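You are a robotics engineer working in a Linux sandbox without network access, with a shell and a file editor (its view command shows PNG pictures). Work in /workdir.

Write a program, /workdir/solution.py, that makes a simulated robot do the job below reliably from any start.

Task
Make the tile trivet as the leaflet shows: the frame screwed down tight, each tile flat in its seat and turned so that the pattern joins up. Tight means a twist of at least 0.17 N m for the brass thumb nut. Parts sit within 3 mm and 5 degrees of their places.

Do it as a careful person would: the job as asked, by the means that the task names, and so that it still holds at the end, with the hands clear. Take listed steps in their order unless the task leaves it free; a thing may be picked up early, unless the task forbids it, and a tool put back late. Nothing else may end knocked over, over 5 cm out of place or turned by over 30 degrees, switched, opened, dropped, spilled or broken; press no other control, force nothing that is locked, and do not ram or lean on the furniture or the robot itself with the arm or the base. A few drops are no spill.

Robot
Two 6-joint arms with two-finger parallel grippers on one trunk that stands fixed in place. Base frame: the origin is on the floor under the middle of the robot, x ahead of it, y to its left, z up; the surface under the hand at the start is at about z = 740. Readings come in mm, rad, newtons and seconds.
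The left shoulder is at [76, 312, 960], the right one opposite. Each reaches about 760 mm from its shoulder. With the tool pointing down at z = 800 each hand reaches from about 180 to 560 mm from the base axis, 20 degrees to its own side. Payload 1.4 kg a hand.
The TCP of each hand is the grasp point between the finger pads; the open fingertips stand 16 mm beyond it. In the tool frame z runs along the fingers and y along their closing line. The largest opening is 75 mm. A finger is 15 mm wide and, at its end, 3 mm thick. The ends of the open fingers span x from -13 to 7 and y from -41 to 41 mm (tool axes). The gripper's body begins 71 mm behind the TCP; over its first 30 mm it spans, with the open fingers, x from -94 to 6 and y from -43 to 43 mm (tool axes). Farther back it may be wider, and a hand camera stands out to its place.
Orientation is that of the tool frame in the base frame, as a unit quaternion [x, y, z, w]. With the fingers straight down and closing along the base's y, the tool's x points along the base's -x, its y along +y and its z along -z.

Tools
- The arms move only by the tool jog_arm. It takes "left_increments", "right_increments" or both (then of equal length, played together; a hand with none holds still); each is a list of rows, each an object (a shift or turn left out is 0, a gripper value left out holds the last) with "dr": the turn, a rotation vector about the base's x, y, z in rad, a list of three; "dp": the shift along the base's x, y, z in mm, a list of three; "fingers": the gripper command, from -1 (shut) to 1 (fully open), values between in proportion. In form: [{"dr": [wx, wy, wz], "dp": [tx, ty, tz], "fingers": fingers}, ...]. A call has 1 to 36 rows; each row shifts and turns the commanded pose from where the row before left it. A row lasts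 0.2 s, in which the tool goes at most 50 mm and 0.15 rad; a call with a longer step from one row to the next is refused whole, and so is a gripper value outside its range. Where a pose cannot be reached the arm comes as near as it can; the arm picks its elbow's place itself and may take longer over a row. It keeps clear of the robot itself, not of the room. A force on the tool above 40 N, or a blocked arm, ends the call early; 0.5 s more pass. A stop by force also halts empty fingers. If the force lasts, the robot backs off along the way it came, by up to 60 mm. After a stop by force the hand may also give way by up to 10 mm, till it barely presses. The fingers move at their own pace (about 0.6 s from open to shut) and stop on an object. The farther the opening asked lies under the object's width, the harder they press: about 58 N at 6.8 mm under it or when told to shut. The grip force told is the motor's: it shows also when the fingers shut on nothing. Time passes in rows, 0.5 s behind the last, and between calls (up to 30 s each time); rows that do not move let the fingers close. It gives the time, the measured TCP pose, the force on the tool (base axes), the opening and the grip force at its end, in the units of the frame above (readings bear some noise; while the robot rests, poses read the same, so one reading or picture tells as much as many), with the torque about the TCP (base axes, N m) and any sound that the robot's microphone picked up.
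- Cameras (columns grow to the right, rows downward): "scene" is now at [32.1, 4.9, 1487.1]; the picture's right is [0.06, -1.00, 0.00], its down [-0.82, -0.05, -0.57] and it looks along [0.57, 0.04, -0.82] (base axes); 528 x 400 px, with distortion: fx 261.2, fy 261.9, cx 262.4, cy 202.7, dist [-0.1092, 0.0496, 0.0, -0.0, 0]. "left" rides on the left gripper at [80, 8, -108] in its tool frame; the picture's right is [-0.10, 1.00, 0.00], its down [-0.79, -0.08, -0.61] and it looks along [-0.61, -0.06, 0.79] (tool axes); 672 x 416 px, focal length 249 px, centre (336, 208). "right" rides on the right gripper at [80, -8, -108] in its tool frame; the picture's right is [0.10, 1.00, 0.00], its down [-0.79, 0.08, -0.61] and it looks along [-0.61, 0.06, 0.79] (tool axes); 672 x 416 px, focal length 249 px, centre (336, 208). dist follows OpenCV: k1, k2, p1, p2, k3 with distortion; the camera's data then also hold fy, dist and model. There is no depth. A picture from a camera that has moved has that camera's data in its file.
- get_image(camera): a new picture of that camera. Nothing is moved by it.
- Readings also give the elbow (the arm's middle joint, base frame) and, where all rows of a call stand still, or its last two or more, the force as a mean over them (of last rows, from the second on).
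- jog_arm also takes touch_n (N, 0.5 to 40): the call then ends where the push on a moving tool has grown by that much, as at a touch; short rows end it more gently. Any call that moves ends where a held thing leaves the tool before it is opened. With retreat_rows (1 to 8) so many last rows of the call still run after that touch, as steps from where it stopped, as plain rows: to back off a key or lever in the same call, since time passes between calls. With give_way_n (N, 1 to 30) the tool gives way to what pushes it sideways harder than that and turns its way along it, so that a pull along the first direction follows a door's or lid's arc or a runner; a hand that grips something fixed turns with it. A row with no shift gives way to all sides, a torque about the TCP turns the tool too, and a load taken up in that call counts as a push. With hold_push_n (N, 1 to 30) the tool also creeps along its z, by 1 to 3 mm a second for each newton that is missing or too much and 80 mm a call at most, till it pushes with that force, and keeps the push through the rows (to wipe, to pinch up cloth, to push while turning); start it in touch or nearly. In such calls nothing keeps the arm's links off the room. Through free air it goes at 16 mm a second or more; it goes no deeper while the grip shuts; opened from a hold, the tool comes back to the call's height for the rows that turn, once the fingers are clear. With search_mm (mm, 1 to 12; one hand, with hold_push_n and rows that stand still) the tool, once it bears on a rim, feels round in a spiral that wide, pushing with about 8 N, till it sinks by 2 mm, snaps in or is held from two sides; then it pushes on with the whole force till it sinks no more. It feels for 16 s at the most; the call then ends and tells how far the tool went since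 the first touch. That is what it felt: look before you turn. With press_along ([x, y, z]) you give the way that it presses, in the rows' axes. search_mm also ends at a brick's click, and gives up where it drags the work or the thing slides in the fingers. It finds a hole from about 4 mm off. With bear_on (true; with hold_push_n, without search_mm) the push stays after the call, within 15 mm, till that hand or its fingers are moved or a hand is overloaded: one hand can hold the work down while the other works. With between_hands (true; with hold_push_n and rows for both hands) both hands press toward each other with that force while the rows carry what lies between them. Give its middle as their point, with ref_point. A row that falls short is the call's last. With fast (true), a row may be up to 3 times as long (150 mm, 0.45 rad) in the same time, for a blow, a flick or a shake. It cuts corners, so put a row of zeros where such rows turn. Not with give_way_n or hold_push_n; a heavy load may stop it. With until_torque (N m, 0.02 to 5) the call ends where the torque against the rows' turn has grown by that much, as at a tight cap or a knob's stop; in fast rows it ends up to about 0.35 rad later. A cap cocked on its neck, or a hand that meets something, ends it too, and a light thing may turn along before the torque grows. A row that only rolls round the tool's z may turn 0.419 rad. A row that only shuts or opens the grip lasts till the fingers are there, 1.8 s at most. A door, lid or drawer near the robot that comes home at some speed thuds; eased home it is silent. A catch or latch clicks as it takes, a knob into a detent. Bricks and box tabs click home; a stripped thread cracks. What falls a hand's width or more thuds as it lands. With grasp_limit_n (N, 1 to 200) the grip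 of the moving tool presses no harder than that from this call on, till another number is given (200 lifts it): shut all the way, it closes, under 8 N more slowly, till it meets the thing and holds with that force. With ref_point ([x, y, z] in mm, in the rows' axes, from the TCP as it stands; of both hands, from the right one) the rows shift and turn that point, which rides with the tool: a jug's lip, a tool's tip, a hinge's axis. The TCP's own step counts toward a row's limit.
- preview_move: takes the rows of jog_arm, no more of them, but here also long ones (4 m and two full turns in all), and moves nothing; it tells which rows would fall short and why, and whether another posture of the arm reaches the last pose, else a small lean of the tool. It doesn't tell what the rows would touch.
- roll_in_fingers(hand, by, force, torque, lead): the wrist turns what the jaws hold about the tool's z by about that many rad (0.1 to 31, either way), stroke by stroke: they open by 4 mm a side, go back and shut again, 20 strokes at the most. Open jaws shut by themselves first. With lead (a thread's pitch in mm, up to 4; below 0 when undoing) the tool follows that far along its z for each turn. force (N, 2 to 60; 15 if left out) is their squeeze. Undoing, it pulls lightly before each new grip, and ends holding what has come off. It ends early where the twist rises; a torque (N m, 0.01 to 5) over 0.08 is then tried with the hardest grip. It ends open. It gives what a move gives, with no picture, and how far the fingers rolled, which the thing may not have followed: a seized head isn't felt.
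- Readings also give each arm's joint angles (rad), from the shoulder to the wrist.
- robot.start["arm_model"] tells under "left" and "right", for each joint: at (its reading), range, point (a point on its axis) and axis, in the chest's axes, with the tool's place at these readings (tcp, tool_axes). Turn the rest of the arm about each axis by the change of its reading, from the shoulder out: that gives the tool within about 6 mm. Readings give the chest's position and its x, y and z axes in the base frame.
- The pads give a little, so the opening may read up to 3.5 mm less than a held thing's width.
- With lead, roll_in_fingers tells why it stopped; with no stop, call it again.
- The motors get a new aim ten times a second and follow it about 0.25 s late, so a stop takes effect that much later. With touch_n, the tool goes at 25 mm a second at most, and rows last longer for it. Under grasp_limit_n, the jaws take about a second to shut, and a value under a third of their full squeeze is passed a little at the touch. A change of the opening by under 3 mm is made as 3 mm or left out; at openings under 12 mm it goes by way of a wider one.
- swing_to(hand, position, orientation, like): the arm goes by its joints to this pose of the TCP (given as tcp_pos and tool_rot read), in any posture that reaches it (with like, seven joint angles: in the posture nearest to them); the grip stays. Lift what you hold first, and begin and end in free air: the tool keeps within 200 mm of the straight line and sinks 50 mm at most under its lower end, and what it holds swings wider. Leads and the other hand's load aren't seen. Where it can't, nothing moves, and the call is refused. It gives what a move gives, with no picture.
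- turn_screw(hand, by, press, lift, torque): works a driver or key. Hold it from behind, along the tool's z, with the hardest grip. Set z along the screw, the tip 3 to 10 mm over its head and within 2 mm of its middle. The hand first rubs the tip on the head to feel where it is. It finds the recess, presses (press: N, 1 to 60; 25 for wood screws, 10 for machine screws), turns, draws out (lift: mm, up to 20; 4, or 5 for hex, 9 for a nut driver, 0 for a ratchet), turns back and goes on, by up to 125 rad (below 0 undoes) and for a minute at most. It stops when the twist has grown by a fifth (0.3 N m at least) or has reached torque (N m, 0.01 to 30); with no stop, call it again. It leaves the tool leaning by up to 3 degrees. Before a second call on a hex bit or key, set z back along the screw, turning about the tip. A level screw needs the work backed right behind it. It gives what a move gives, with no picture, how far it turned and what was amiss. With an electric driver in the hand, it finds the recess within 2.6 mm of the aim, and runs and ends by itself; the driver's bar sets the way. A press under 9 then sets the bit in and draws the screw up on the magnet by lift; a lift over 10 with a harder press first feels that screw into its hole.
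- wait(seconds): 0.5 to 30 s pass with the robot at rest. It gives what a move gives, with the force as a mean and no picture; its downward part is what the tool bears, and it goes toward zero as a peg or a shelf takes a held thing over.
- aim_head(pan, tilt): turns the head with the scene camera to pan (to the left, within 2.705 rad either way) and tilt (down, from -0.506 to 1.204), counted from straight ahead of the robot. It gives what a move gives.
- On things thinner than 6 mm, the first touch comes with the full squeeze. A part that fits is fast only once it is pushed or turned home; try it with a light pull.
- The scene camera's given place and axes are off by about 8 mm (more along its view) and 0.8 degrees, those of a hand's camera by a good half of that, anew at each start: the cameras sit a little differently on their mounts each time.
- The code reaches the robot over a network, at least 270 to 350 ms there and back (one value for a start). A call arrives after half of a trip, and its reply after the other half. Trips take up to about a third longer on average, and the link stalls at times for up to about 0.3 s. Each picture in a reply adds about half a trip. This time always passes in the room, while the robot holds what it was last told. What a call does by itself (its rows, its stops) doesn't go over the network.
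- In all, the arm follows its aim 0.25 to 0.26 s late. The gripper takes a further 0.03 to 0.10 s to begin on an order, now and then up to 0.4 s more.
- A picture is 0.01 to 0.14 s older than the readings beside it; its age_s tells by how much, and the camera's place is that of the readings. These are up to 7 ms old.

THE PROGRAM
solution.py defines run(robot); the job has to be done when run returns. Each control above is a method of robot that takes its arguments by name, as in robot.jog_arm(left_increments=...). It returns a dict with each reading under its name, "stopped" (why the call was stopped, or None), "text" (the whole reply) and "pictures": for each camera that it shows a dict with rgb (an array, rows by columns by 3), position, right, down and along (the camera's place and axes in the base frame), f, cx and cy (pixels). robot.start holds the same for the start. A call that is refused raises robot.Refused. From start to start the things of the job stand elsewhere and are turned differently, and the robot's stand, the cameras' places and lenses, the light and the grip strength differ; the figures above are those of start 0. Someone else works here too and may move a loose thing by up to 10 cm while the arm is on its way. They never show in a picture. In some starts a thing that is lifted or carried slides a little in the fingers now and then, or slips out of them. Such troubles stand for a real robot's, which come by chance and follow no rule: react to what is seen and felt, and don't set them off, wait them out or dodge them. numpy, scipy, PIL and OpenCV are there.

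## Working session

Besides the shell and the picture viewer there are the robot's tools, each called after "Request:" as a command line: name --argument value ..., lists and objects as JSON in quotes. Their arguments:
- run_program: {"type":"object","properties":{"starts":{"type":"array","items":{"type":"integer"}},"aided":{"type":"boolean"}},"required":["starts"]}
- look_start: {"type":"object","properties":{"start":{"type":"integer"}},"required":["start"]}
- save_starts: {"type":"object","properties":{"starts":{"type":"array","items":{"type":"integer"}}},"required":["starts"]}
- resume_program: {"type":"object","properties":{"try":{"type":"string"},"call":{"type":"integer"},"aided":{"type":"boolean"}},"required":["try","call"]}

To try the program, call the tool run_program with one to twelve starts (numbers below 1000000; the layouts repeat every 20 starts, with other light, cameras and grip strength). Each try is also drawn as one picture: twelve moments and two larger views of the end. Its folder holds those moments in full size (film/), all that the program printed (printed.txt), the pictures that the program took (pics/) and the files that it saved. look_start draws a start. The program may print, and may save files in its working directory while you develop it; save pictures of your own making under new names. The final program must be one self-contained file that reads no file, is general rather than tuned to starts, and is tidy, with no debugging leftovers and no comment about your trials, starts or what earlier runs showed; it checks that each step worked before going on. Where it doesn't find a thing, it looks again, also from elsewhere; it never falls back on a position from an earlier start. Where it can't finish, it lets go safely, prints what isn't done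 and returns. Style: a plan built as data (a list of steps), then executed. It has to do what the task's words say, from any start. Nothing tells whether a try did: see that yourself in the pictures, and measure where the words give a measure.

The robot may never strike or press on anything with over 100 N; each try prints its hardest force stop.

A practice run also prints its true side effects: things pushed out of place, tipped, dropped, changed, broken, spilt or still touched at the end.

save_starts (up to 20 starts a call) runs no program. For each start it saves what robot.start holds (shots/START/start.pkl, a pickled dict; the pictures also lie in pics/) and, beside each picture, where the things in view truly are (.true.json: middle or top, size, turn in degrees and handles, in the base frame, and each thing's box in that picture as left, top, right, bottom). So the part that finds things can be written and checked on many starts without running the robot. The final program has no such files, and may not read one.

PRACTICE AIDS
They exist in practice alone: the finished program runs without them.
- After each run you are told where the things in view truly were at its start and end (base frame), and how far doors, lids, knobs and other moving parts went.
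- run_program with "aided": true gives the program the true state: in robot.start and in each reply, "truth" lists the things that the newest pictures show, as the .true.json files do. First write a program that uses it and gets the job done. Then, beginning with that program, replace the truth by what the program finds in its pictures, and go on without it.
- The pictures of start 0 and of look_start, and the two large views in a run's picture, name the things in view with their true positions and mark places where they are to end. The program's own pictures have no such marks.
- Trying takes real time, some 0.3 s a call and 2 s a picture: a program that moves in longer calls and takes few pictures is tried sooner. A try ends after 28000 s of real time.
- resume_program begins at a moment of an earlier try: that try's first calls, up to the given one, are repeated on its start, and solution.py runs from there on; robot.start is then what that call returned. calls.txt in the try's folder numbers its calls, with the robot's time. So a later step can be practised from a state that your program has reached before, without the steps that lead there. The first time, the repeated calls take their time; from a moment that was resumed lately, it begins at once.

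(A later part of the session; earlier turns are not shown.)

Request:
run_program --starts '[1,5,7,9,14,15,17]' --aided true

```text
start 1: the program ran to its end; ended at 221 s after 98 calls; force stops 0; side effects: none; picture: runs/028_start1/film.png
truly, at the start (base frame, mm): light frame rail middle [533.0, -243.0, 760.0], turned 0.0 degrees; light frame rail middle [533.0, -355.0, 760.0], turned 0.0 degrees; dark frame rail middle [533.0, -299.0, 760.0], turned 0.0 degrees; dark frame rail middle [533.0, -411.0, 760.0], turned 0.0 degrees; middle tile middle [448.0, 108.0, 754.0], turned -86.0 degrees; edge tile middle [410.0, 270.0, 753.0], turned 130.0 degrees; edge tile middle [454.0, 375.0, 753.0], turned 87.0 degrees; edge tile middle [530.0, 108.0, 754.0], turned -178.0 degrees; edge tile middle [688.0, -36.0, 754.0], turned -99.0 degrees; corner tile middle [424.0, 194.0, 754.0], turned -97.0 degrees; corner tile middle [528.0, 258.0, 754.0], turned 178.0 degrees; corner tile middle [651.0, 220.0, 754.0], turned -139.0 degrees; corner tile middle [589.0, 375.0, 753.0], turned 57.0 degrees; brass thumb nut middle [509.0, -515.0, 756.0], turned -99.0 degrees; brass thumb nut middle [279.0, -510.0, 748.0], turned 109.0 degrees; brass thumb nut middle [670.0, -429.0, 756.0], turned -122.0 degrees
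truly, at the end (base frame, mm): light frame rail middle [533.0, -243.0, 760.0], turned 0.0 degrees; light frame rail middle [533.0, -355.0, 760.0], turned 0.0 degrees; dark frame rail middle [533.0, -299.0, 760.0], turned 0.0 degrees; dark frame rail middle [533.0, -411.0, 760.0], turned 0.0 degrees; middle tile middle [448.0, 108.0, 754.0], turned -86.0 degrees; edge tile middle [409.0, 270.0, 753.0], turned 130.0 degrees; edge tile middle [454.0, 375.0, 753.0], turned 88.0 degrees; edge tile middle [530.0, 108.0, 754.0], turned -178.0 degrees; edge tile middle [337.0, -173.0, 746.0], turned -89.0 degrees; corner tile middle [424.0, 194.0, 754.0], turned -97.0 degrees; corner tile middle [528.0, 258.0, 754.0], turned 178.0 degrees; corner tile middle [651.0, 220.0, 754.0], turned -139.0 degrees; corner tile middle [589.0, 375.0, 753.0], turned 57.0 degrees; brass thumb nut middle [509.0, -515.0, 756.0], turned -99.0 degrees; brass thumb nut middle [670.0, -429.0, 756.0], turned -122.0 degrees; brass thumb nut middle [683.0, -358.0, 756.0], turned 36.0 degrees
calls 98 time 220.9 cpu 25

start 5: the program ran to its end; ended at 184 s after 82 calls; force stops 0; side effects: none; picture: runs/028_start5/film.png
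truly, at the start (base frame, mm): light frame rail middle [533.0, -243.0, 760.0], turned 0.0 degrees; light frame rail middle [533.0, -355.0, 760.0], turned 0.0 degrees; dark frame rail middle [533.0, -299.0, 760.0], turned 0.0 degrees; dark frame rail middle [533.0, -411.0, 760.0], turned 0.0 degrees; middle tile middle [448.0, 108.0, 754.0], turned -86.0 degrees; edge tile middle [406.0, 330.0, 753.0], turned 158.0 degrees; edge tile middle [530.0, 194.0, 754.0], turned -93.0 degrees; edge tile middle [530.0, 108.0, 754.0], turned -178.0 degrees; edge tile middle [692.0, 19.0, 754.0], turned -163.0 degrees; corner tile middle [503.0, 353.0, 754.0], turned -18.0 degrees; corner tile middle [450.0, 199.0, 754.0], turned -169.0 degrees; corner tile middle [612.0, 169.0, 754.0], turned 5.0 degrees; corner tile middle [711.0, 262.0, 754.0], turned 76.0 degrees; brass thumb nut middle [400.0, -458.0, 748.0], turned 143.0 degrees; brass thumb nut middle [446.0, -561.0, 748.0], turned 15.0 degrees; brass thumb nut middle [685.0, -419.0, 756.0], turned -59.0 degrees
truly, at the end (base frame, mm): light frame rail middle [533.0, -243.0, 760.0], turned 0.0 degrees; light frame rail middle [533.0, -355.0, 760.0], turned 0.0 degrees; dark frame rail middle [533.0, -299.0, 760.0], turned 0.0 degrees; dark frame rail middle [533.0, -411.0, 760.0], turned 0.0 degrees; middle tile middle [448.0, 108.0, 754.0], turned -86.0 degrees; edge tile middle [406.0, 330.0, 753.0], turned 158.0 degrees; edge tile middle [530.0, 194.0, 754.0], turned -93.0 degrees; edge tile middle [530.0, 108.0, 754.0], turned -178.0 degrees; edge tile middle [322.0, 235.0, 746.0], turned -135.0 degrees; corner tile middle [503.0, 353.0, 754.0], turned -18.0 degrees; corner tile middle [450.0, 199.0, 754.0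], turned -169.0 degrees; corner tile middle [612.0, 169.0, 754.0], turned 5.0 degrees; corner tile middle [711.0, 262.0, 754.0], turned 76.0 degrees; brass thumb nut middle [400.0, -458.0, 748.0], turned 143.0 degrees; brass thumb nut middle [446.0, -561.0, 748.0], turned 15.0 degrees; brass thumb nut middle [685.0, -419.0, 756.0], turned -59.0 degrees
calls 82 time 183.8 cpu 23

start 7: the program ran to its end; ended at 179 s after 67 calls; force stops 0; side effects: none; picture: runs/028_start7/film.png
truly, at the start (base frame, mm): light frame rail middle [533.0, -243.0, 760.0], turned 0.0 degrees; light frame rail middle [533.0, -355.0, 760.0], turned 0.0 degrees; dark frame rail middle [533.0, -299.0, 760.0], turned 0.0 degrees; dark frame rail middle [533.0, -411.0, 760.0], turned 0.0 degrees; middle tile middle [439.0, 128.0, 754.0], turned -114.0 degrees; edge tile middle [320.0, 252.0, 746.0], turned 97.0 degrees; edge tile middle [527.0, 220.0, 754.0], turned -179.0 degrees; edge tile middle [582.0, 111.0, 754.0], turned 56.0 degrees; edge tile middle [695.0, 178.0, 754.0], turned -35.0 degrees; corner tile middle [469.0, 364.0, 754.0], turned -82.0 degrees; corner tile middle [444.0, 221.0, 754.0], turned -79.0 degrees; corner tile middle [702.0, 36.0, 754.0], turned -71.0 degrees; corner tile middle [708.0, 278.0, 754.0], turned -121.0 degrees; brass thumb nut middle [349.0, -340.0, 748.0], turned 8.0 degrees; brass thumb nut middle [289.0, -382.0, 748.0], turned 109.0 degrees; brass thumb nut middle [595.0, -461.0, 756.0], turned -37.0 degrees
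truly, at the end (base frame, mm): light frame rail middle [533.0, -243.0, 760.0], turned 0.0 degrees; light frame rail middle [533.0, -355.0, 760.0], turned 0.0 degrees; dark frame rail middle [533.0, -299.0, 760.0], turned 0.0 degrees; dark frame rail middle [533.0, -411.0, 760.0], turned 0.0 degrees; middle tile middle [439.0, 128.0, 754.0], turned -114.0 degrees; edge tile middle [320.0, 252.0, 746.0], turned 97.0 degrees; edge tile middle [527.0, 220.0, 754.0], turned -179.0 degrees; edge tile middle [582.0, 111.0, 754.0], turned 56.0 degrees; edge tile middle [695.0, 178.0, 754.0], turned -35.0 degrees; corner tile middle [469.0, 364.0, 754.0], turned -82.0 degrees; corner tile middle [444.0, 221.0, 754.0], turned -79.0 degrees; corner tile middle [702.0, 36.0, 754.0], turned -71.0 degrees; corner tile middle [708.0, 278.0, 754.0], turned -121.0 degrees; brass thumb nut middle [349.0, -340.0, 748.0], turned 8.0 degrees; brass thumb nut middle [289.0, -382.0, 748.0], turned 109.0 degrees; brass thumb nut middle [595.0, -461.0, 756.0], turned -37.0 degrees
Could not fetch what lies behind the base: no hand gets at the corner tile.
Could not fetch what lies behind the base: no hand gets at the corner tile.
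Could not fetch what lies behind the base: no hand gets at the corner tile.
Could not fetch what lies behind the base: no hand gets at the corner tile.
Could not fetch what lies behind the base: no hand gets at the corner tile.
Could not fetch what lies behind the base: no hand gets at the corner tile.
calls 67 time 177.9 cpu 84

start 9: the program ran to its end; ended at 866 s after 318 calls; force stops 0; side effects: none; picture: runs/028_start9/film.png
truly, at the start (base frame, mm): light frame rail middle [533.0, -243.0, 760.0], turned 0.0 degrees; light frame rail middle [533.0, -355.0, 760.0], turned 0.0 degrees; dark frame rail middle [533.0, -299.0, 760.0], turned 0.0 degrees; dark frame rail middle [533.0, -411.0, 760.0], turned 0.0 degrees; middle tile middle [448.0, 108.0, 754.0], turned -86.0 degrees; edge tile middle [499.0, 380.0, 752.0], turned -23.0 degrees; edge tile middle [444.0, 271.0, 754.0], turned -80.0 degrees; edge tile middle [522.0, 137.0, 754.0], turned -64.0 degrees; edge tile middle [698.0, 14.0, 754.0], turned 152.0 degrees; corner tile middle [335.0, 245.0, 746.0], turned -39.0 degrees; corner tile middle [525.0, 264.0, 754.0], turned 117.0 degrees; corner tile middle [686.0, 137.0, 754.0], turned -79.0 degrees; corner tile middle [670.0, 356.0, 754.0], turned -99.0 degrees; brass thumb nut middle [339.0, -570.0, 748.0], turned 86.0 degrees; brass thumb nut middle [334.0, -424.0, 748.0], turned -38.0 degrees; brass thumb nut middle [668.0, -371.0, 756.0], turned -77.0 degrees
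truly, at the end (base frame, mm): light frame rail middle [533.0, -243.0, 760.0], turned 0.0 degrees; light frame rail middle [533.0, -355.0, 760.0], turned 0.0 degrees; dark frame rail middle [533.0, -299.0, 760.0], turned 0.0 degrees; dark frame rail middle [533.0, -411.0, 760.0], turned 0.0 degrees; middle tile middle [448.0, 108.0, 754.0], turned -86.0 degrees; edge tile middle [444.0, 271.0, 754.0], turned -80.0 degrees; edge tile middle [522.0, 137.0, 754.0], turned -64.0 degrees; edge tile middle [699.0, 22.0, 754.0], turned 163.0 degrees; corner tile middle [335.0, 245.0, 746.0], turned -39.0 degrees; corner tile middle [525.0, 264.0, 754.0], turned 117.0 degrees; corner tile middle [686.0, 137.0, 754.0], turned -79.0 degrees; brass thumb nut middle [339.0, -570.0, 748.0], turned 86.0 degrees; brass thumb nut middle [334.0, -424.0, 748.0], turned -38.0 degrees; brass thumb nut middle [668.0, -371.0, 756.0], turned -77.0 degrees; brass thumb nut middle [660.0, -519.0, 756.0], turned -71.0 degrees; grey work board middle [573.0, -75.0, 747.0], turned -90.0 degrees
Could not fetch what lies behind the base: no hand can take the edge tile.
Could not fetch what lies behind the base: no hand can take the edge tile.
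Could not fetch what lies behind the base: no hand can take the edge tile.
Could not fetch what lies behind the base: no hand can take the edge tile.
Could not fetch what lies behind the base: no hand can take the edge tile.
Could not fetch what lies behind the base: no hand can take the edge tile.
calls 318 time 865.9 cpu 120

start 14: the program ran to its end; ended at 191 s after 75 calls; force stops 0; side effects: none; picture: runs/028_start14/film.png
truly, at the start (base frame, mm): light frame rail middle [533.0, -243.0, 760.0], turned 0.0 degrees; light frame rail middle [533.0, -355.0, 760.0], turned 0.0 degrees; dark frame rail middle [533.0, -299.0, 760.0], turned 0.0 degrees; dark frame rail middle [533.0, -411.0, 760.0], turned 0.0 degrees; middle tile middle [448.0, 108.0, 754.0], turned -86.0 degrees; edge tile middle [468.0, 242.0, 754.0], turned -63.0 degrees; edge tile middle [317.0, 193.0, 746.0], turned 146.0 degrees; edge tile middle [530.0, 108.0, 754.0], turned -178.0 degrees; edge tile middle [624.0, 216.0, 754.0], turned -68.0 degrees; corner tile middle [493.0, 367.0, 754.0], turned 6.0 degrees; corner tile middle [394.0, 354.0, 751.0], turned 114.0 degrees; corner tile middle [670.0, 99.0, 754.0], turned -153.0 degrees; corner tile middle [640.0, 335.0, 754.0], turned -94.0 degrees; brass thumb nut middle [297.0, -489.0, 748.0], turned 31.0 degrees; brass thumb nut middle [384.0, -559.0, 748.0], turned 58.0 degrees; brass thumb nut middle [672.0, -350.0, 756.0], turned -60.0 degrees
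truly, at the end (base frame, mm): light frame rail middle [533.0, -243.0, 760.0], turned 0.0 degrees; light frame rail middle [533.0, -355.0, 760.0], turned 0.0 degrees; dark frame rail middle [533.0, -299.0, 760.0], turned 0.0 degrees; dark frame rail middle [533.0, -411.0, 760.0], turned 0.0 degrees; middle tile middle [448.0, 108.0, 754.0], turned -86.0 degrees; edge tile middle [468.0, 242.0, 754.0], turned -63.0 degrees; edge tile middle [317.0, 193.0, 746.0], turned 146.0 degrees; edge tile middle [530.0, 108.0, 754.0], turned -178.0 degrees; edge tile middle [624.0, 216.0, 754.0], turned -68.0 degrees; corner tile middle [493.0, 367.0, 754.0], turned 6.0 degrees; corner tile middle [394.0, 354.0, 751.0], turned 114.0 degrees; corner tile middle [298.0, 54.0, 746.0], turned -136.0 degrees; corner tile middle [640.0, 335.0, 754.0], turned -94.0 degrees; brass thumb nut middle [297.0, -489.0, 748.0], turned 31.0 degrees; brass thumb nut middle [384.0, -559.0, 748.0], turned 58.0 degrees; brass thumb nut middle [672.0, -350.0, 756.0], turned -60.0 degrees
calls 75 time 191.1 cpu 23

start 15: the program ran to its end; ended at 81 s after 40 calls; force stops 0; side effects: none; picture: runs/028_start15/film.png
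truly, at the start (base frame, mm): light frame rail middle [533.0, -93.0, 760.0], turned 0.0 degrees; light frame rail middle [533.0, -205.0, 760.0], turned 0.0 degrees; dark frame rail middle [533.0, -149.0, 760.0], turned 0.0 degrees; dark frame rail middle [533.0, -261.0, 760.0], turned 0.0 degrees; middle tile middle [455.0, 230.0, 754.0], turned -148.0 degrees; edge tile middle [248.0, 415.0, 746.0], turned -160.0 degrees; edge tile middle [348.0, 399.0, 746.0], turned 100.0 degrees; edge tile middle [530.0, 258.0, 754.0], turned -178.0 degrees; edge tile middle [702.0, 267.0, 754.0], turned -85.0 degrees; corner tile middle [525.0, 514.0, 754.0], turned -159.0 degrees; corner tile middle [505.0, 332.0, 754.0], turned 74.0 degrees; corner tile middle [681.0, 383.0, 754.0], turned 74.0 degrees; corner tile middle [667.0, 499.0, 754.0], turned -117.0 degrees; brass thumb nut middle [334.0, -281.0, 748.0], turned -167.0 degrees; brass thumb nut middle [382.0, -429.0, 748.0], turned 27.0 degrees; brass thumb nut middle [687.0, -208.0, 756.0], turned -151.0 degrees
truly, at the end (base frame, mm): light frame rail middle [533.0, -93.0, 760.0], turned 0.0 degrees; light frame rail middle [533.0, -205.0, 760.0], turned 0.0 degrees; dark frame rail middle [533.0, -149.0, 760.0], turned 0.0 degrees; dark frame rail middle [533.0, -261.0, 760.0], turned 0.0 degrees; middle tile middle [455.0, 230.0, 754.0], turned -148.0 degrees; edge tile middle [248.0, 415.0, 746.0], turned -160.0 degrees; edge tile middle [348.0, 399.0, 746.0], turned 100.0 degrees; edge tile middle [530.0, 258.0, 754.0], turned -178.0 degrees; edge tile middle [702.0, 267.0, 754.0], turned -85.0 degrees; corner tile middle [525.0, 514.0, 754.0], turned -159.0 degrees; corner tile middle [505.0, 332.0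, 754.0], turned 74.0 degrees; corner tile middle [681.0, 383.0, 754.0], turned 74.0 degrees; corner tile middle [667.0, 499.0, 754.0], turned -117.0 degrees; brass thumb nut middle [334.0, -281.0, 748.0], turned -167.0 degrees; brass thumb nut middle [382.0, -429.0, 748.0], turned 27.0 degrees; brass thumb nut middle [687.0, -208.0, 756.0], turned -151.0 degrees
calls 40 time 80.4 cpu 17

start 17: the program ran to its end; ended at 190 s after 80 calls; force stops 0; side effects: none; picture: runs/028_start17/film.png
truly, at the start (base frame, mm): light frame rail middle [533.0, -93.0, 760.0], turned 0.0 degrees; light frame rail middle [533.0, -205.0, 760.0], turned 0.0 degrees; dark frame rail middle [533.0, -149.0, 760.0], turned 0.0 degrees; dark frame rail middle [533.0, -261.0, 760.0], turned 0.0 degrees; middle tile middle [430.0, 235.0, 754.0], turned 9.0 degrees; edge tile middle [453.0, 463.0, 754.0], turned 67.0 degrees; edge tile middle [317.0, 332.0, 746.0], turned -118.0 degrees; edge tile middle [515.0, 232.0, 754.0], turned 73.0 degrees; edge tile middle [699.0, 341.0, 754.0], turned 131.0 degrees; corner tile middle [442.0, 317.0, 754.0], turned -57.0 degrees; corner tile middle [530.0, 356.0, 754.0], turned -121.0 degrees; corner tile middle [680.0, 19.0, 754.0], turned 98.0 degrees; corner tile middle [621.0, 460.0, 754.0], turned -122.0 degrees; brass thumb nut middle [267.0, -337.0, 748.0], turned -172.0 degrees; brass thumb nut middle [367.0, -249.0, 748.0], turned -50.0 degrees; brass thumb nut middle [536.0, -380.0, 749.0], turned 179.0 degrees
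truly, at the end (base frame, mm): light frame rail middle [533.0, -93.0, 760.0], turned 0.0 degrees; light frame rail middle [533.0, -205.0, 760.0], turned 0.0 degrees; dark frame rail middle [533.0, -149.0, 760.0], turned 0.0 degrees; dark frame rail middle [533.0, -261.0, 760.0], turned 0.0 degrees; middle tile middle [430.0, 235.0, 754.0], turned 9.0 degrees; edge tile middle [453.0, 463.0, 754.0], turned 67.0 degrees; edge tile middle [317.0, 332.0, 746.0], turned -118.0 degrees; edge tile middle [515.0, 232.0, 754.0], turned 73.0 degrees; edge tile middle [699.0, 341.0, 754.0], turned 131.0 degrees; corner tile middle [442.0, 317.0, 754.0], turned -57.0 degrees; corner tile middle [530.0, 356.0, 754.0], turned -121.0 degrees; corner tile middle [682.0, 95.0, 754.0], turned 108.0 degrees; corner tile middle [621.0, 460.0, 754.0], turned -122.0 degrees; brass thumb nut middle [267.0, -337.0, 748.0], turned -172.0 degrees; brass thumb nut middle [367.0, -249.0, 748.0], turned -50.0 degrees; brass thumb nut middle [536.0, -380.0, 749.0], turned 180.0 degrees
Could not fetch what lies behind the base: the corner tile has been moved.
calls 80 time 188.9 cpu 38
```

```bash
cd /workdir; for s in 1 5 7 9 14 15 17; do echo == $s; grep -v "miss\|  at \|found\|cal \|CHECK\|calib\|board" runs/028_start$s/log.txt | awk '/PUSH/{p=1} /TAKE/{p=0} p||!/tip off/' | cut -c1-200 | head -32; done
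```

```text
== 1
  40    82   push cost 33.9 right lean 50 [ 0.6  1.4  0.8  0.2 -0.1 -1.5] [  1.4 -55.2   0. ] 5.0
  43   104   push cost 33.7 right lean 50 [ 0.6  1.4  0.8  0.1 -0.1 -1.5] [  1.5 -55.1   0. ] 5.7
  43   104 PUSH edge tile [683.0 -49.0 754.7 | 0.0 -0.5 -10.3] true edge t [688.0, -36.0, 754.0] yaw-99.0 tilt0
  45   110   tip off [-1.3 1.3 -0.3 | -0.0 -0.1 -0.0]
  46   114   pushed [4.3 3.8 6.8 | 0.5 -1.2 0.5]
  48   117   pushed to [682.0 -80.0 754.2 | -0.1 -0.8 -17.6] true edge t [688.0, -69.0, 754.0] yaw-106.0 tilt0
  48   117   push cost 31.4 right lean 50 [ 0.5  1.4  0.9  0.1 -0.1 -1.5] [ -0.9 -55.2   0. ] 5.2
  50   121   push cost 31.4 right lean 50 [ 0.5  1.4  0.9  0.1 -0.1 -1.5] [ -0.9 -55.2   0. ] 5.6
  50   121 PUSH edge tile [681.8 -80.1 754.6 | -0.0 -0.4 -17.5] true edge t [688.0, -69.0, 754.0] yaw-106.0 tilt0
  52   126   tip off [0.7 -0.2 1.2 | -0.1 0.1 0.1]
  53   131   pushed [2.9 4.1 4.1 | 0.4 -0.8 0.5]
  55   133   pushed to [680.3 -113.3 753.8 | -0.1 -0.6 -20.5] true edge t [687.0, -103.0, 754.0] yaw-109.0 tilt0
  55   133   push cost 30.3 right lean 50 [ 0.5  1.3  1.   0.  -0.1 -1.5] [ -3.5 -55.1   0. ] 4.8
  57   138   push cost 30.3 right lean 50 [ 0.5  1.3  1.   0.  -0.1 -1.5] [ -3.6 -55.    0. ] 5.4
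  57   138 PUSH edge tile [680.2 -114.1 754.3 | -0.0 -0.4 -20.5] true edge t [687.0, -103.0, 754.0] yaw-109.0 tilt0
  61   146   tip off [-0.2 -0.3 -0.5 | -0.8 -0.4 -0.5]
  62   150   pushed [2.6 4.5 4.2 | 0.4 -0.8 0.4]
  64   152   pushed to [677.5 -147.5 753.5 | -0.3 -0.4 -21.5] true edge t [685.0, -136.0, 754.0] yaw-110.0 tilt0
  64   152   push cost 29.8 right lean 47 [ 0.4  1.2  1.   0.1 -0.1 -1.5] [ -6.3 -54.8   0. ] 4.6
  66   157   push cost 29.8 right lean 47 [ 0.4  1.2  1.   0.1 -0.1 -1.5] [ -6.3 -54.8   0. ] 4.9
  66   157 PUSH edge tile [677.7 -147.6 753.8 | -0.1 -0.4 -21.6] true edge t [685.0, -136.0, 754.0] yaw-110.0 tilt0
  71   166   tip off [0.4 -0.5 -0.5 | -0.6 -0.6 -0.5]
  72   170   pushed [4.2 3.5 3.9 | 0.3 -0.9 0.5]
  74   173   pushed to [672.8 -182.1 753.2 | -0.4 -0.5 -23.1] true edge t [681.0, -171.0, 754.0] yaw-112.0 tilt0
  74   173 TAKE edge tile right lean46 side0 az-23 tip[ 0.   0.  -1.5] to [ 330. -180.] cost6.7
  76   182   with right lean46 side0 az-23 tip[ 0.   0.  -1.5] to [ 330. -180.] cost6.3 [674.4 -187.0 754.4 | 0.1 -0.6 -22.6] true edge t [681.0, -171.0, 754.0] yaw-112.0 tilt0
  89   200   closed 49.3 51.2
  91   202   held anew 0.74 None [0.5 0.2 0.1 | 0.8 0.3 0.2]
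  91   202   hold off [1.2 0.2 -1.3 | -0.1 0.7 0.6] 49.3
  98   221 cpu 25
== 5
  40    79   push cost 34.6 left lean 50 [-0.6  1.4  0.7  0.1  0.1  1.4] [ 3.  55.1  0. ] 5.0
  42   100   push cost 34.8 left lean 50 [-0.6  1.4  0.8  0.   0.2  1.4] [ 2.9 55.1  0. ] 3.9
  42   100 PUSH edge tile [697.4 23.0 752.8 | -0.4 0.2 -72.5] true edge t [692.0, 19.0, 754.0] yaw-163.0 tilt0
  45   108   tip off [0.6 -0.1 0.9 | -0.5 0.3 -0.5]
  46   112   pushed [1.4 -4.2 5.1 | -0.6 -0.9 -0.7]
  48   114   pushed to [704.1 51.4 753.6 | -0.0 -0.2 -89.5] true edge t [698.0, 48.0, 754.0] yaw180.0 tilt0
  48   114   push cost 33.2 left lean 50 [-0.5  1.4  0.8  0.1  0.1  1.5] [ 0.7 55.2  0. ] 4.7
  50   119   push cost 33.1 left lean 50 [-0.5  1.4  0.8  0.1  0.1  1.5] [ 0.7 55.2  0. ] 4.2
  50   119 PUSH edge tile [703.5 51.6 753.2 | -0.2 0.4 -89.6] true edge t [698.0, 48.0, 754.0] yaw180.0 tilt0
  53   126   tip off [2.7 1.4 0.8 | 0.4 -1.4 0.7]
  54   130   pushed [3.3 -6.0 6.6 | -0.9 -1.3 -0.8]
  56   133   pushed to [704.1 84.7 753.4 | -0.2 0.3 -84.5] true edge t [698.0, 81.0, 754.0] yaw-175.0 tilt0
  56   133 TAKE edge tile left lean46 side0 az5 tip[ -0.  -10.   -1.5] to [330. 240.] cost9.9
  58   143   with left lean46 side0 az6 tip[ -0.  -10.   -1.5] to [330. 240.] cost10.5 [707.8 87.9 752.8 | 0.1 0.1 -84.4] true edge t [698.0, 81.0, 754.0] yaw-175.0 tilt0
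  73   162   closed 48.9 55.3
  75   165   held anew 0.82 None [0.3 0.0 -0.6 | 0.3 0.1 0.5]
  75   165   hold off [1.3 0.0 -0.6 | 0.3 -0.2 0.7] 48.9
  82   184 cpu 23
== 7
  40    80   push cost inf left lean 33 [-0.2  1.5  0.4  0.8 -0.1 -1.5] [-37.7 -40.3   0. ] 5.5
  40    80 TROUBLE fetch what lies behind the base : no hand gets at the corner tile 
  45    99   push cost inf left lean 33 [-0.2  1.5  0.4  0.8 -0.1 -1.5] [-37.7 -40.3   0. ] 5.5
  45    99 TROUBLE fetch what lies behind the base : no hand gets at the corner tile 
  50   118   push cost inf left lean 33 [-0.2  1.5  0.4  0.8 -0.1 -1.5] [-37.7 -40.3   0. ] 5.5
  50   118 TROUBLE fetch what lies behind the base : no hand gets at the corner tile 
  55   137   push cost inf left lean 33 [-0.2  1.5  0.4  0.8 -0.1 -1.5] [-37.7 -40.3   0. ] 5.5
  55   137 TROUBLE fetch what lies behind the base : no hand gets at the corner tile 
  62   159   push cost inf left lean 33 [-0.2  1.5  0.4  0.8 -0.1 -1.5] [-37.7 -40.3   0. ] 5.5
  62   159 TROUBLE fetch what lies behind the base : no hand gets at the corner tile 
  67   178   push cost inf left lean 33 [-0.2  1.5  0.4  0.8 -0.1 -1.5] [-37.7 -40.3   0. ] 5.5
  67   178 TROUBLE fetch what lies behind the base : no hand gets at the corner tile 
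  67   178 cpu 84
== 9
  40    80   push cost 37.6 left lean 50 [-0.6  1.4  0.7  0.1  0.1  1.4] [ 3.3 55.1  0. ] 5.0
  42   101   push cost 37.4 left lean 50 [-0.6  1.4  0.7  0.1  0.1  1.4] [ 3.3 55.1  0. ] 4.3
  42   101 PUSH edge tile [706.6 14.4 753.2 | 0.3 0.4 -117.2] true edge t [698.0, 14.0, 754.0] yaw152.0 tilt0
  46   109   tip off [0.4 0.1 -0.9 | 0.3 -0.5 0.2]
  47   113   pushed [-0.6 -2.9 -1.0 | -0.6 0.0 -0.4]
  49   116   pushed to [719.0 46.8 753.4 | 0.4 0.3 -118.6] true edge t [711.0, 49.0, 754.0] yaw151.0 tilt0
  49   116   push cost 37.8 left lean 50 [-0.2  1.4  0.7  0.1 -0.1 -1.5] [-36.5 -41.4   0. ] 4.4
  52   128   push cost 38.0 left lean 50 [-0.2  1.4  0.7  0.1 -0.1 -1.5] [-36.3 -41.5   0. ] 3.3
  52   128 PUSH edge tile [720.6 49.3 752.2 | 0.1 -0.1 -118.8] true edge t [711.0, 49.0, 754.0] yaw151.0 tilt0
  57   137   tip off [0.6 0.2 -0.8 | -0.7 -0.1 -0.4]
  58   141   pushed [3.4 2.0 0.5 | 0.2 -0.3 0.7]
  60   144   pushed to [709.0 16.1 752.4 | 0.3 -0.4 -106.7] true edge t [699.0, 14.0, 754.0] yaw163.0 tilt0
  60   144   push cost 39.1 left lean 50 [-0.6  1.4  0.7  0.1  0.1  1.4] [ 3.1 55.1  0. ] 2.0
  63   155   push cost 37.3 left lean 50 [-0.6  1.4  0.7  0.1  0.1  1.4] [ 3.3 55.1  0. ] 3.9
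  63   155 PUSH edge tile [706.8 13.7 753.2 | 0.2 0.3 -106.5] true edge t [699.0, 14.0, 754.0] yaw163.0 tilt0
  67   164   tip off [0.2 -0.7 -0.7 | 0.5 -0.7 0.5]
  68   168   pushed [-0.2 -3.0 -1.4 | -0.6 -0.1 -0.6]
  70   170   pushed to [720.7 46.9 753.3 | 0.5 0.4 -119.1] true edge t [713.0, 49.0, 754.0] yaw150.0 tilt0
  70   170   push cost 38.2 left lean 50 [-0.2  1.4  0.7  0.1 -0.1 -1.5] [-36.5 -41.4   0. ] 4.4
  73   182   push cost 38.9 left lean 50 [-0.2  1.4  0.7  0.1 -0.1 -1.5] [-36.2 -41.6   0. ] 3.1
  73   182 PUSH edge tile [722.8 50.4 751.8 | 0.2 -0.1 -119.2] true edge t [713.0, 49.0, 754.0] yaw150.0 tilt0
  79   192   tip off [-0.0 0.5 -1.3 | -0.8 -0.2 -0.4]
  80   196   pushed [2.3 2.0 -0.9 | 0.4 -0.2 0.5]
  82   199   pushed to [710.7 16.2 752.8 | -0.2 -0.4 -104.8] true edge t [701.0, 14.0, 754.0] yaw165.0 tilt0
  82   199 TROUBLE fetch what lies behind the base : no hand can take the edge tile 
  90   217   push cost 37.8 left lean 50 [-0.6  1.4  0.7  0.2  0.1  1.4] [ 3.2 55.1  0. ] 4.6
  92   239   push cost 37.7 left lean 50 [-0.6  1.4  0.7  0.1  0.1  1.4] [ 3.2 55.1  0. ] 3.5
  92   239 PUSH edge tile [709.1 14.6 753.2 | 0.3 0.5 -104.5] true edge t [701.0, 14.0, 754.0] yaw165.0 tilt0
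  96   247   tip off [-0.0 -0.2 -0.4 | 0.0 -0.2 -0.1]
  97   251   pushed [-0.7 -3.7 0.5 | -0.8 -0.1 -0.5]
  99   254   pushed to [722.6 48.9 753.3 | 0.3 0.3 -117.7] true edge t [715.0, 51.0, 754.0] yaw152.0 tilt0
  99   254   push cost 38.6 left lean 50 [-0.2  1.4  0.7  0.2 -0.1 -1.5] [-36.3 -41.5   0. ] 4.6
== 14
  40    83   push cost 31.9 left lean 47 [-0.5  1.2  1.1  0.1  0.1  1.5] [-2.8 55.1  0. ] 5.1
  42   104   push cost 31.9 left lean 44 [-0.2  1.2  1.   0.2 -0.1 -1.4] [-34.  -43.5   0. ] 3.5
  45   116   push cost 29.6 left lean 47 [-0.5  1.2  1.1  0.1  0.1  1.5] [-3.  55.1  0. ] 3.2
  48   127   push cost 31.9 left lean 44 [-0.2  1.2  1.   0.2 -0.1 -1.4] [-34.  -43.4   0. ] 3.3
  48   127 PUSH corner tile [662.1 108.7 752.1 | -0.3 0.2 -152.6] true corner [670.0, 99.0, 754.0] yaw-153.0 tilt0
  51   139   tip off [-1.1 -0.8 -0.7 | -0.9 0.3 -0.7]
  52   143   pushed [4.1 1.4 3.5 | 0.2 -0.7 0.7]
  54   146   pushed to [640.5 84.2 751.9 | -0.1 0.5 -148.8] true corner [647.0, 71.0, 754.0] yaw-149.0 tilt0
  54   146 TAKE corner tile left lean46 side0 az-59 tip[ -0.  -10.   -1.5] to [290.  60.] cost7.0
  56   156   with left lean46 side0 az-59 tip[ 0.   0.  -1.5] to [290.  60.] cost6.9 [640.5 80.8 751.8 | 0.5 0.2 -149.1] true corner [647.0, 71.0, 754.0] yaw-149.0 tilt0
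  66   170   closed 49.0 58.3
  68   172   held anew 0.92 None [-0.2 0.3 -0.3 | -0.3 -0.1 -0.3]
  68   172   hold off [-1.0 0.3 0.0 | 0.6 -2.2 -0.7] 49.0
  75   191 cpu 23
== 15
  40    80 cpu 17
== 17
  40    79   push cost 32.0 left lean 50 [-0.6  1.3  0.9 -0.   0.1  1.5] [ 4.8 55.   0. ] 5.0
  43   103   push cost 31.8 left lean 50 [-0.6  1.3  1.  -0.   0.1  1.5] [ 4.9 54.9  0. ] 5.4
  43   103 PUSH corner tile [671.6 8.1 754.4 | 0.3 0.5 98.7] true corner [680.0, 19.0, 754.0] yaw98.0 tilt0
  45   109   tip off [0.8 0.4 1.1 | 0.0 -0.2 0.0]
  46   113   pushed [2.4 -6.6 6.7 | -1.1 -1.0 -0.7]
  48   115   pushed to [673.9 20.4 753.9 | -0.2 0.3 97.5] true corner [682.0, 33.0, 754.0] yaw97.0 tilt0
  48   115   push cost 31.6 left lean 50 [-0.6  1.3  1.  -0.1  0.1  1.5] [ 3.9 55.   0. ] 4.9
  50   120   push cost 31.6 left lean 50 [-0.6  1.3  1.  -0.1  0.1  1.5] [ 3.9 55.   0. ] 5.4
  50   120 PUSH corner tile [673.0 20.7 754.3 | 0.1 0.5 97.5] true corner [682.0, 33.0, 754.0] yaw97.0 tilt0
  53   127   tip off [0.4 0.2 -1.1 | -0.0 -0.1 -0.1]
  54   131   pushed [3.2 -6.3 6.0 | -0.9 -1.2 -0.8]
  56   134   pushed to [671.8 50.4 753.5 | 0.1 0.1 109.2] true corner [680.0, 62.0, 754.0] yaw109.0 tilt0
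  56   134   push cost 37.8 left lean 47 [-0.6  1.2  1.1 -0.   0.1  1.5] [ 1.7 55.1  0. ] 4.6
  58   139   push cost 36.7 left lean 47 [-0.6  1.2  1.  -0.   0.1  1.5] [ 1.7 55.1  0. ] 5.0
  58   139 PUSH corner tile [671.9 49.8 754.0 | 0.1 0.3 109.1] true corner [680.0, 62.0, 754.0] yaw109.0 tilt0
  60   144   tip off [1.3 1.1 1.1 | 0.2 0.0 -0.1]
  61   148   pushed [2.3 -5.9 3.6 | -0.6 -0.8 -0.7]
  63   151   pushed to [673.3 83.5 753.5 | 0.1 0.2 108.8] true corner [682.0, 95.0, 754.0] yaw108.0 tilt0
  63   151 TAKE corner tile left lean46 side0 az19 tip[ 0.  10.  -1.5] to [330. 120.] cost8.1
  65   161   with left lean46 side0 az19 tip[ 0.  10.  -1.5] to [330. 120.] cost8.6 [678.8 85.3 756.7 | -0.4 -0.2 108.8] true corner [682.0, 95.0, 754.0] yaw108.0 tilt0
  72   171   part again 0.44
  72   171 TROUBLE fetch what lies behind the base : the corner tile has been moved 
  80   189 cpu 38
```

```bash
cd /workdir && ls runs/027_start7/film/ && python3 -c "
import cv2
print(cv2.imread('runs/027_start7/film.png').shape)
import glob
for f in sorted(glob.glob('runs/027_start7/film/*'))[:3]: print(f,cv2.imread(f).shape)"; grep -n "tip off\|part again\|weak" runs/028_start17/log.txt | tail
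```

```text
00_0s.png
01_17s.png
02_30s.png
03_44s.png
04_75s.png
05_93s.png
06_107s.png
07_130s.png
08_160s.png
09_191s.png
10_212s.png
11_242s.png
(1000, 1280, 3)
runs/027_start7/film/00_0s.png (400, 640, 3)
runs/027_start7/film/01_17s.png (400, 640, 3)
runs/027_start7/film/02_30s.png (400, 640, 3)
43:  45   109   tip off [0.8 0.4 1.1 | 0.0 -0.2 0.0]
49:  53   127   tip off [0.4 0.2 -1.1 | -0.0 -0.1 -0.1]
55:  60   144   tip off [1.3 1.1 1.1 | 0.2 0.0 -0.1]
60:  67   164   tip off [-3.6 -1.1 -6.0 | 0.9 1.0 -0.9]
61:  70   168   tip off [0.3 -2.4 16.1 | -0.5 -0.3 0.1]
62:  72   171   part again 0.44
```

View /workdir/runs/027_start7/film.png

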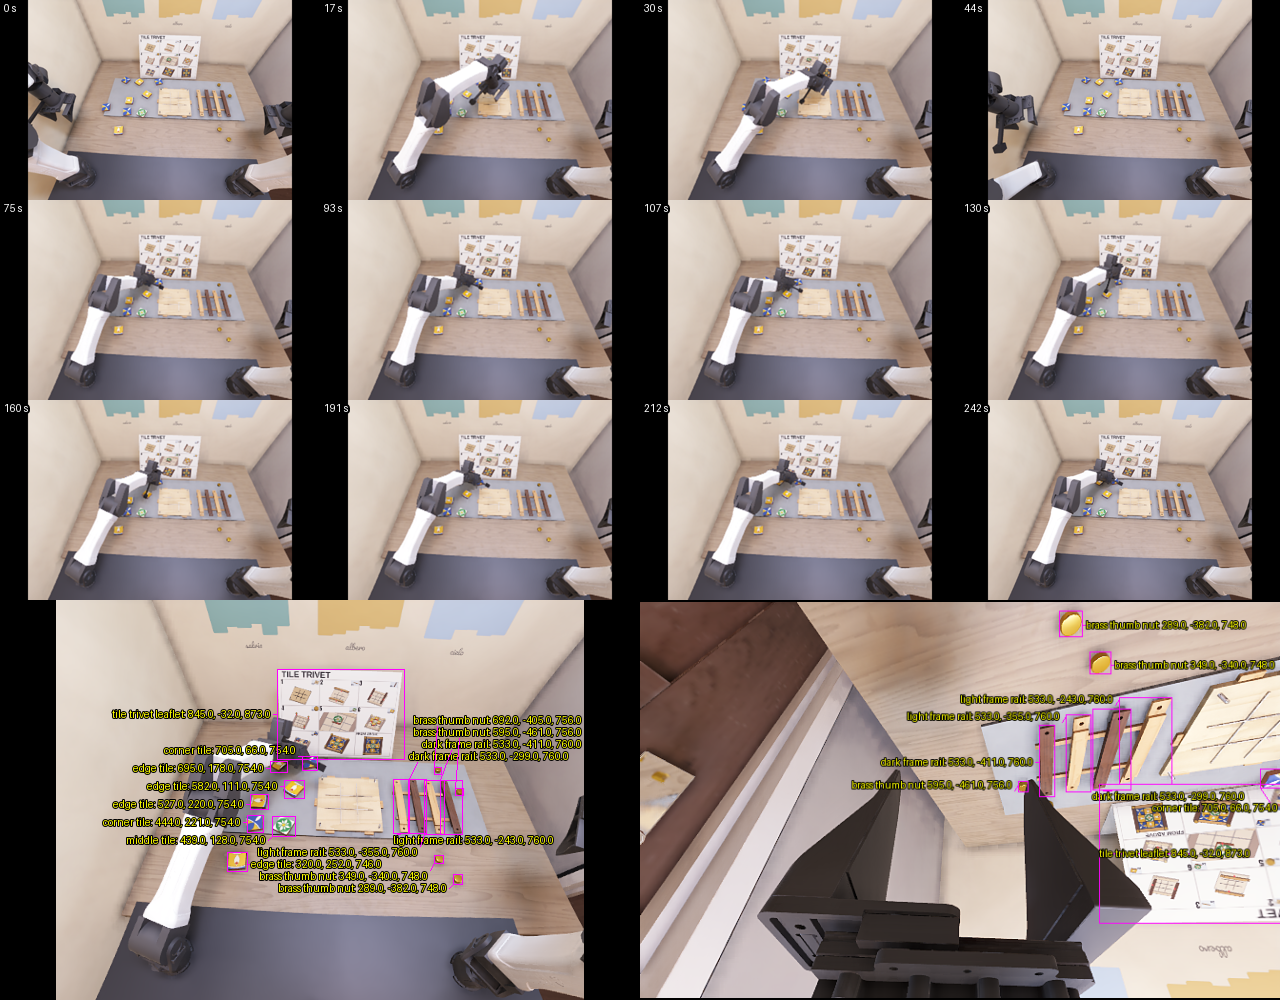

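```bash
cd /workdir && export OMP_NUM_THREADS=1 OPENBLAS_NUM_THREADS=1 && cat zz.py && python3 zz.py part 70 420 3 028_start17:63,65,67,70,72 && sed -n 58,66p runs/028_start17/log.txt | cut -c1-200
```

```text
# zz.py what half size cols RUN:n,n RUN:n ...  : zooms from several runs in one picture
import os
exec(open('off.py').read())
what=sys.argv[1].split(','); half=float(sys.argv[2]); size=int(sys.argv[3]); cols=int(sys.argv[4]); ims=[]
for a in sys.argv[5:]:
    name,ns=a.split(':'); r=Run(name); ns=ns.split(',')
    for t in r.traces:
        if t['what'] in what and str(t['n']) in ns:
            v=r.view(t['n'],t); c=v.project(t['T'][:3,3]); h=half*249/t['T'][2,3]; k=size/2/h
            M=np.array([[k,0,size/2-k*c[0]],[0,k,size/2-k*c[1]]]); im=cv2.warpAffine(v.rgb,M,(size,size),flags=cv2.INTER_LANCZOS4)
            im=np.ascontiguousarray((255*(im.clip(0,255)/255)**.75)[...,::-1].astype(np.uint8))
            if os.environ.get('PTS') and t['px'] is not None:
                for p,hh in zip(t['px'].astype(float),t['hits']): cv2.circle(im,tuple(int(x) for x in M@[*p,1]),1,(0,220,0) if hh else (0,0,255),-1)
            cv2.putText(im,f"{name.split('start')[1]}:{t['n']} {t['agree']:.2f}",(3,14),0,.5,(0,0,255),1); ims.append(im)
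while len(ims)%cols: ims.append(ims[0]*0)
cv2.imwrite('v/o.png',np.vstack([np.hstack(ims[i:i+cols]) for i in range(0,len(ims),cols)]))
  63   151 TAKE corner tile left lean46 side0 az19 tip[ 0.  10.  -1.5] to [330. 120.] cost8.1
  65   161   with left lean46 side0 az19 tip[ 0.  10.  -1.5] to [330. 120.] cost8.6 [678.8 85.3 756.7 | -0.4 -0.2 108.8] true corner [682.0, 95.0, 754.0] yaw108.0 tilt0
  67   164   tip off [-3.6 -1.1 -6.0 | 0.9 1.0 -0.9]
  70   168   tip off [0.3 -2.4 16.1 | -0.5 -0.3 0.1]
  72   171   part again 0.44
  72   171 TROUBLE fetch what lies behind the base : the corner tile has been moved 
  80   189   board moved [-0.1 0.2 0.0 | -0.0 -0.0 -0.0] 0.95
  80   189   found middle tile 0.61 [422.8 225.4 754. ] 15 
  80   189   found edge tile 0.75 [506.6 219.4 754. ] 165 
```

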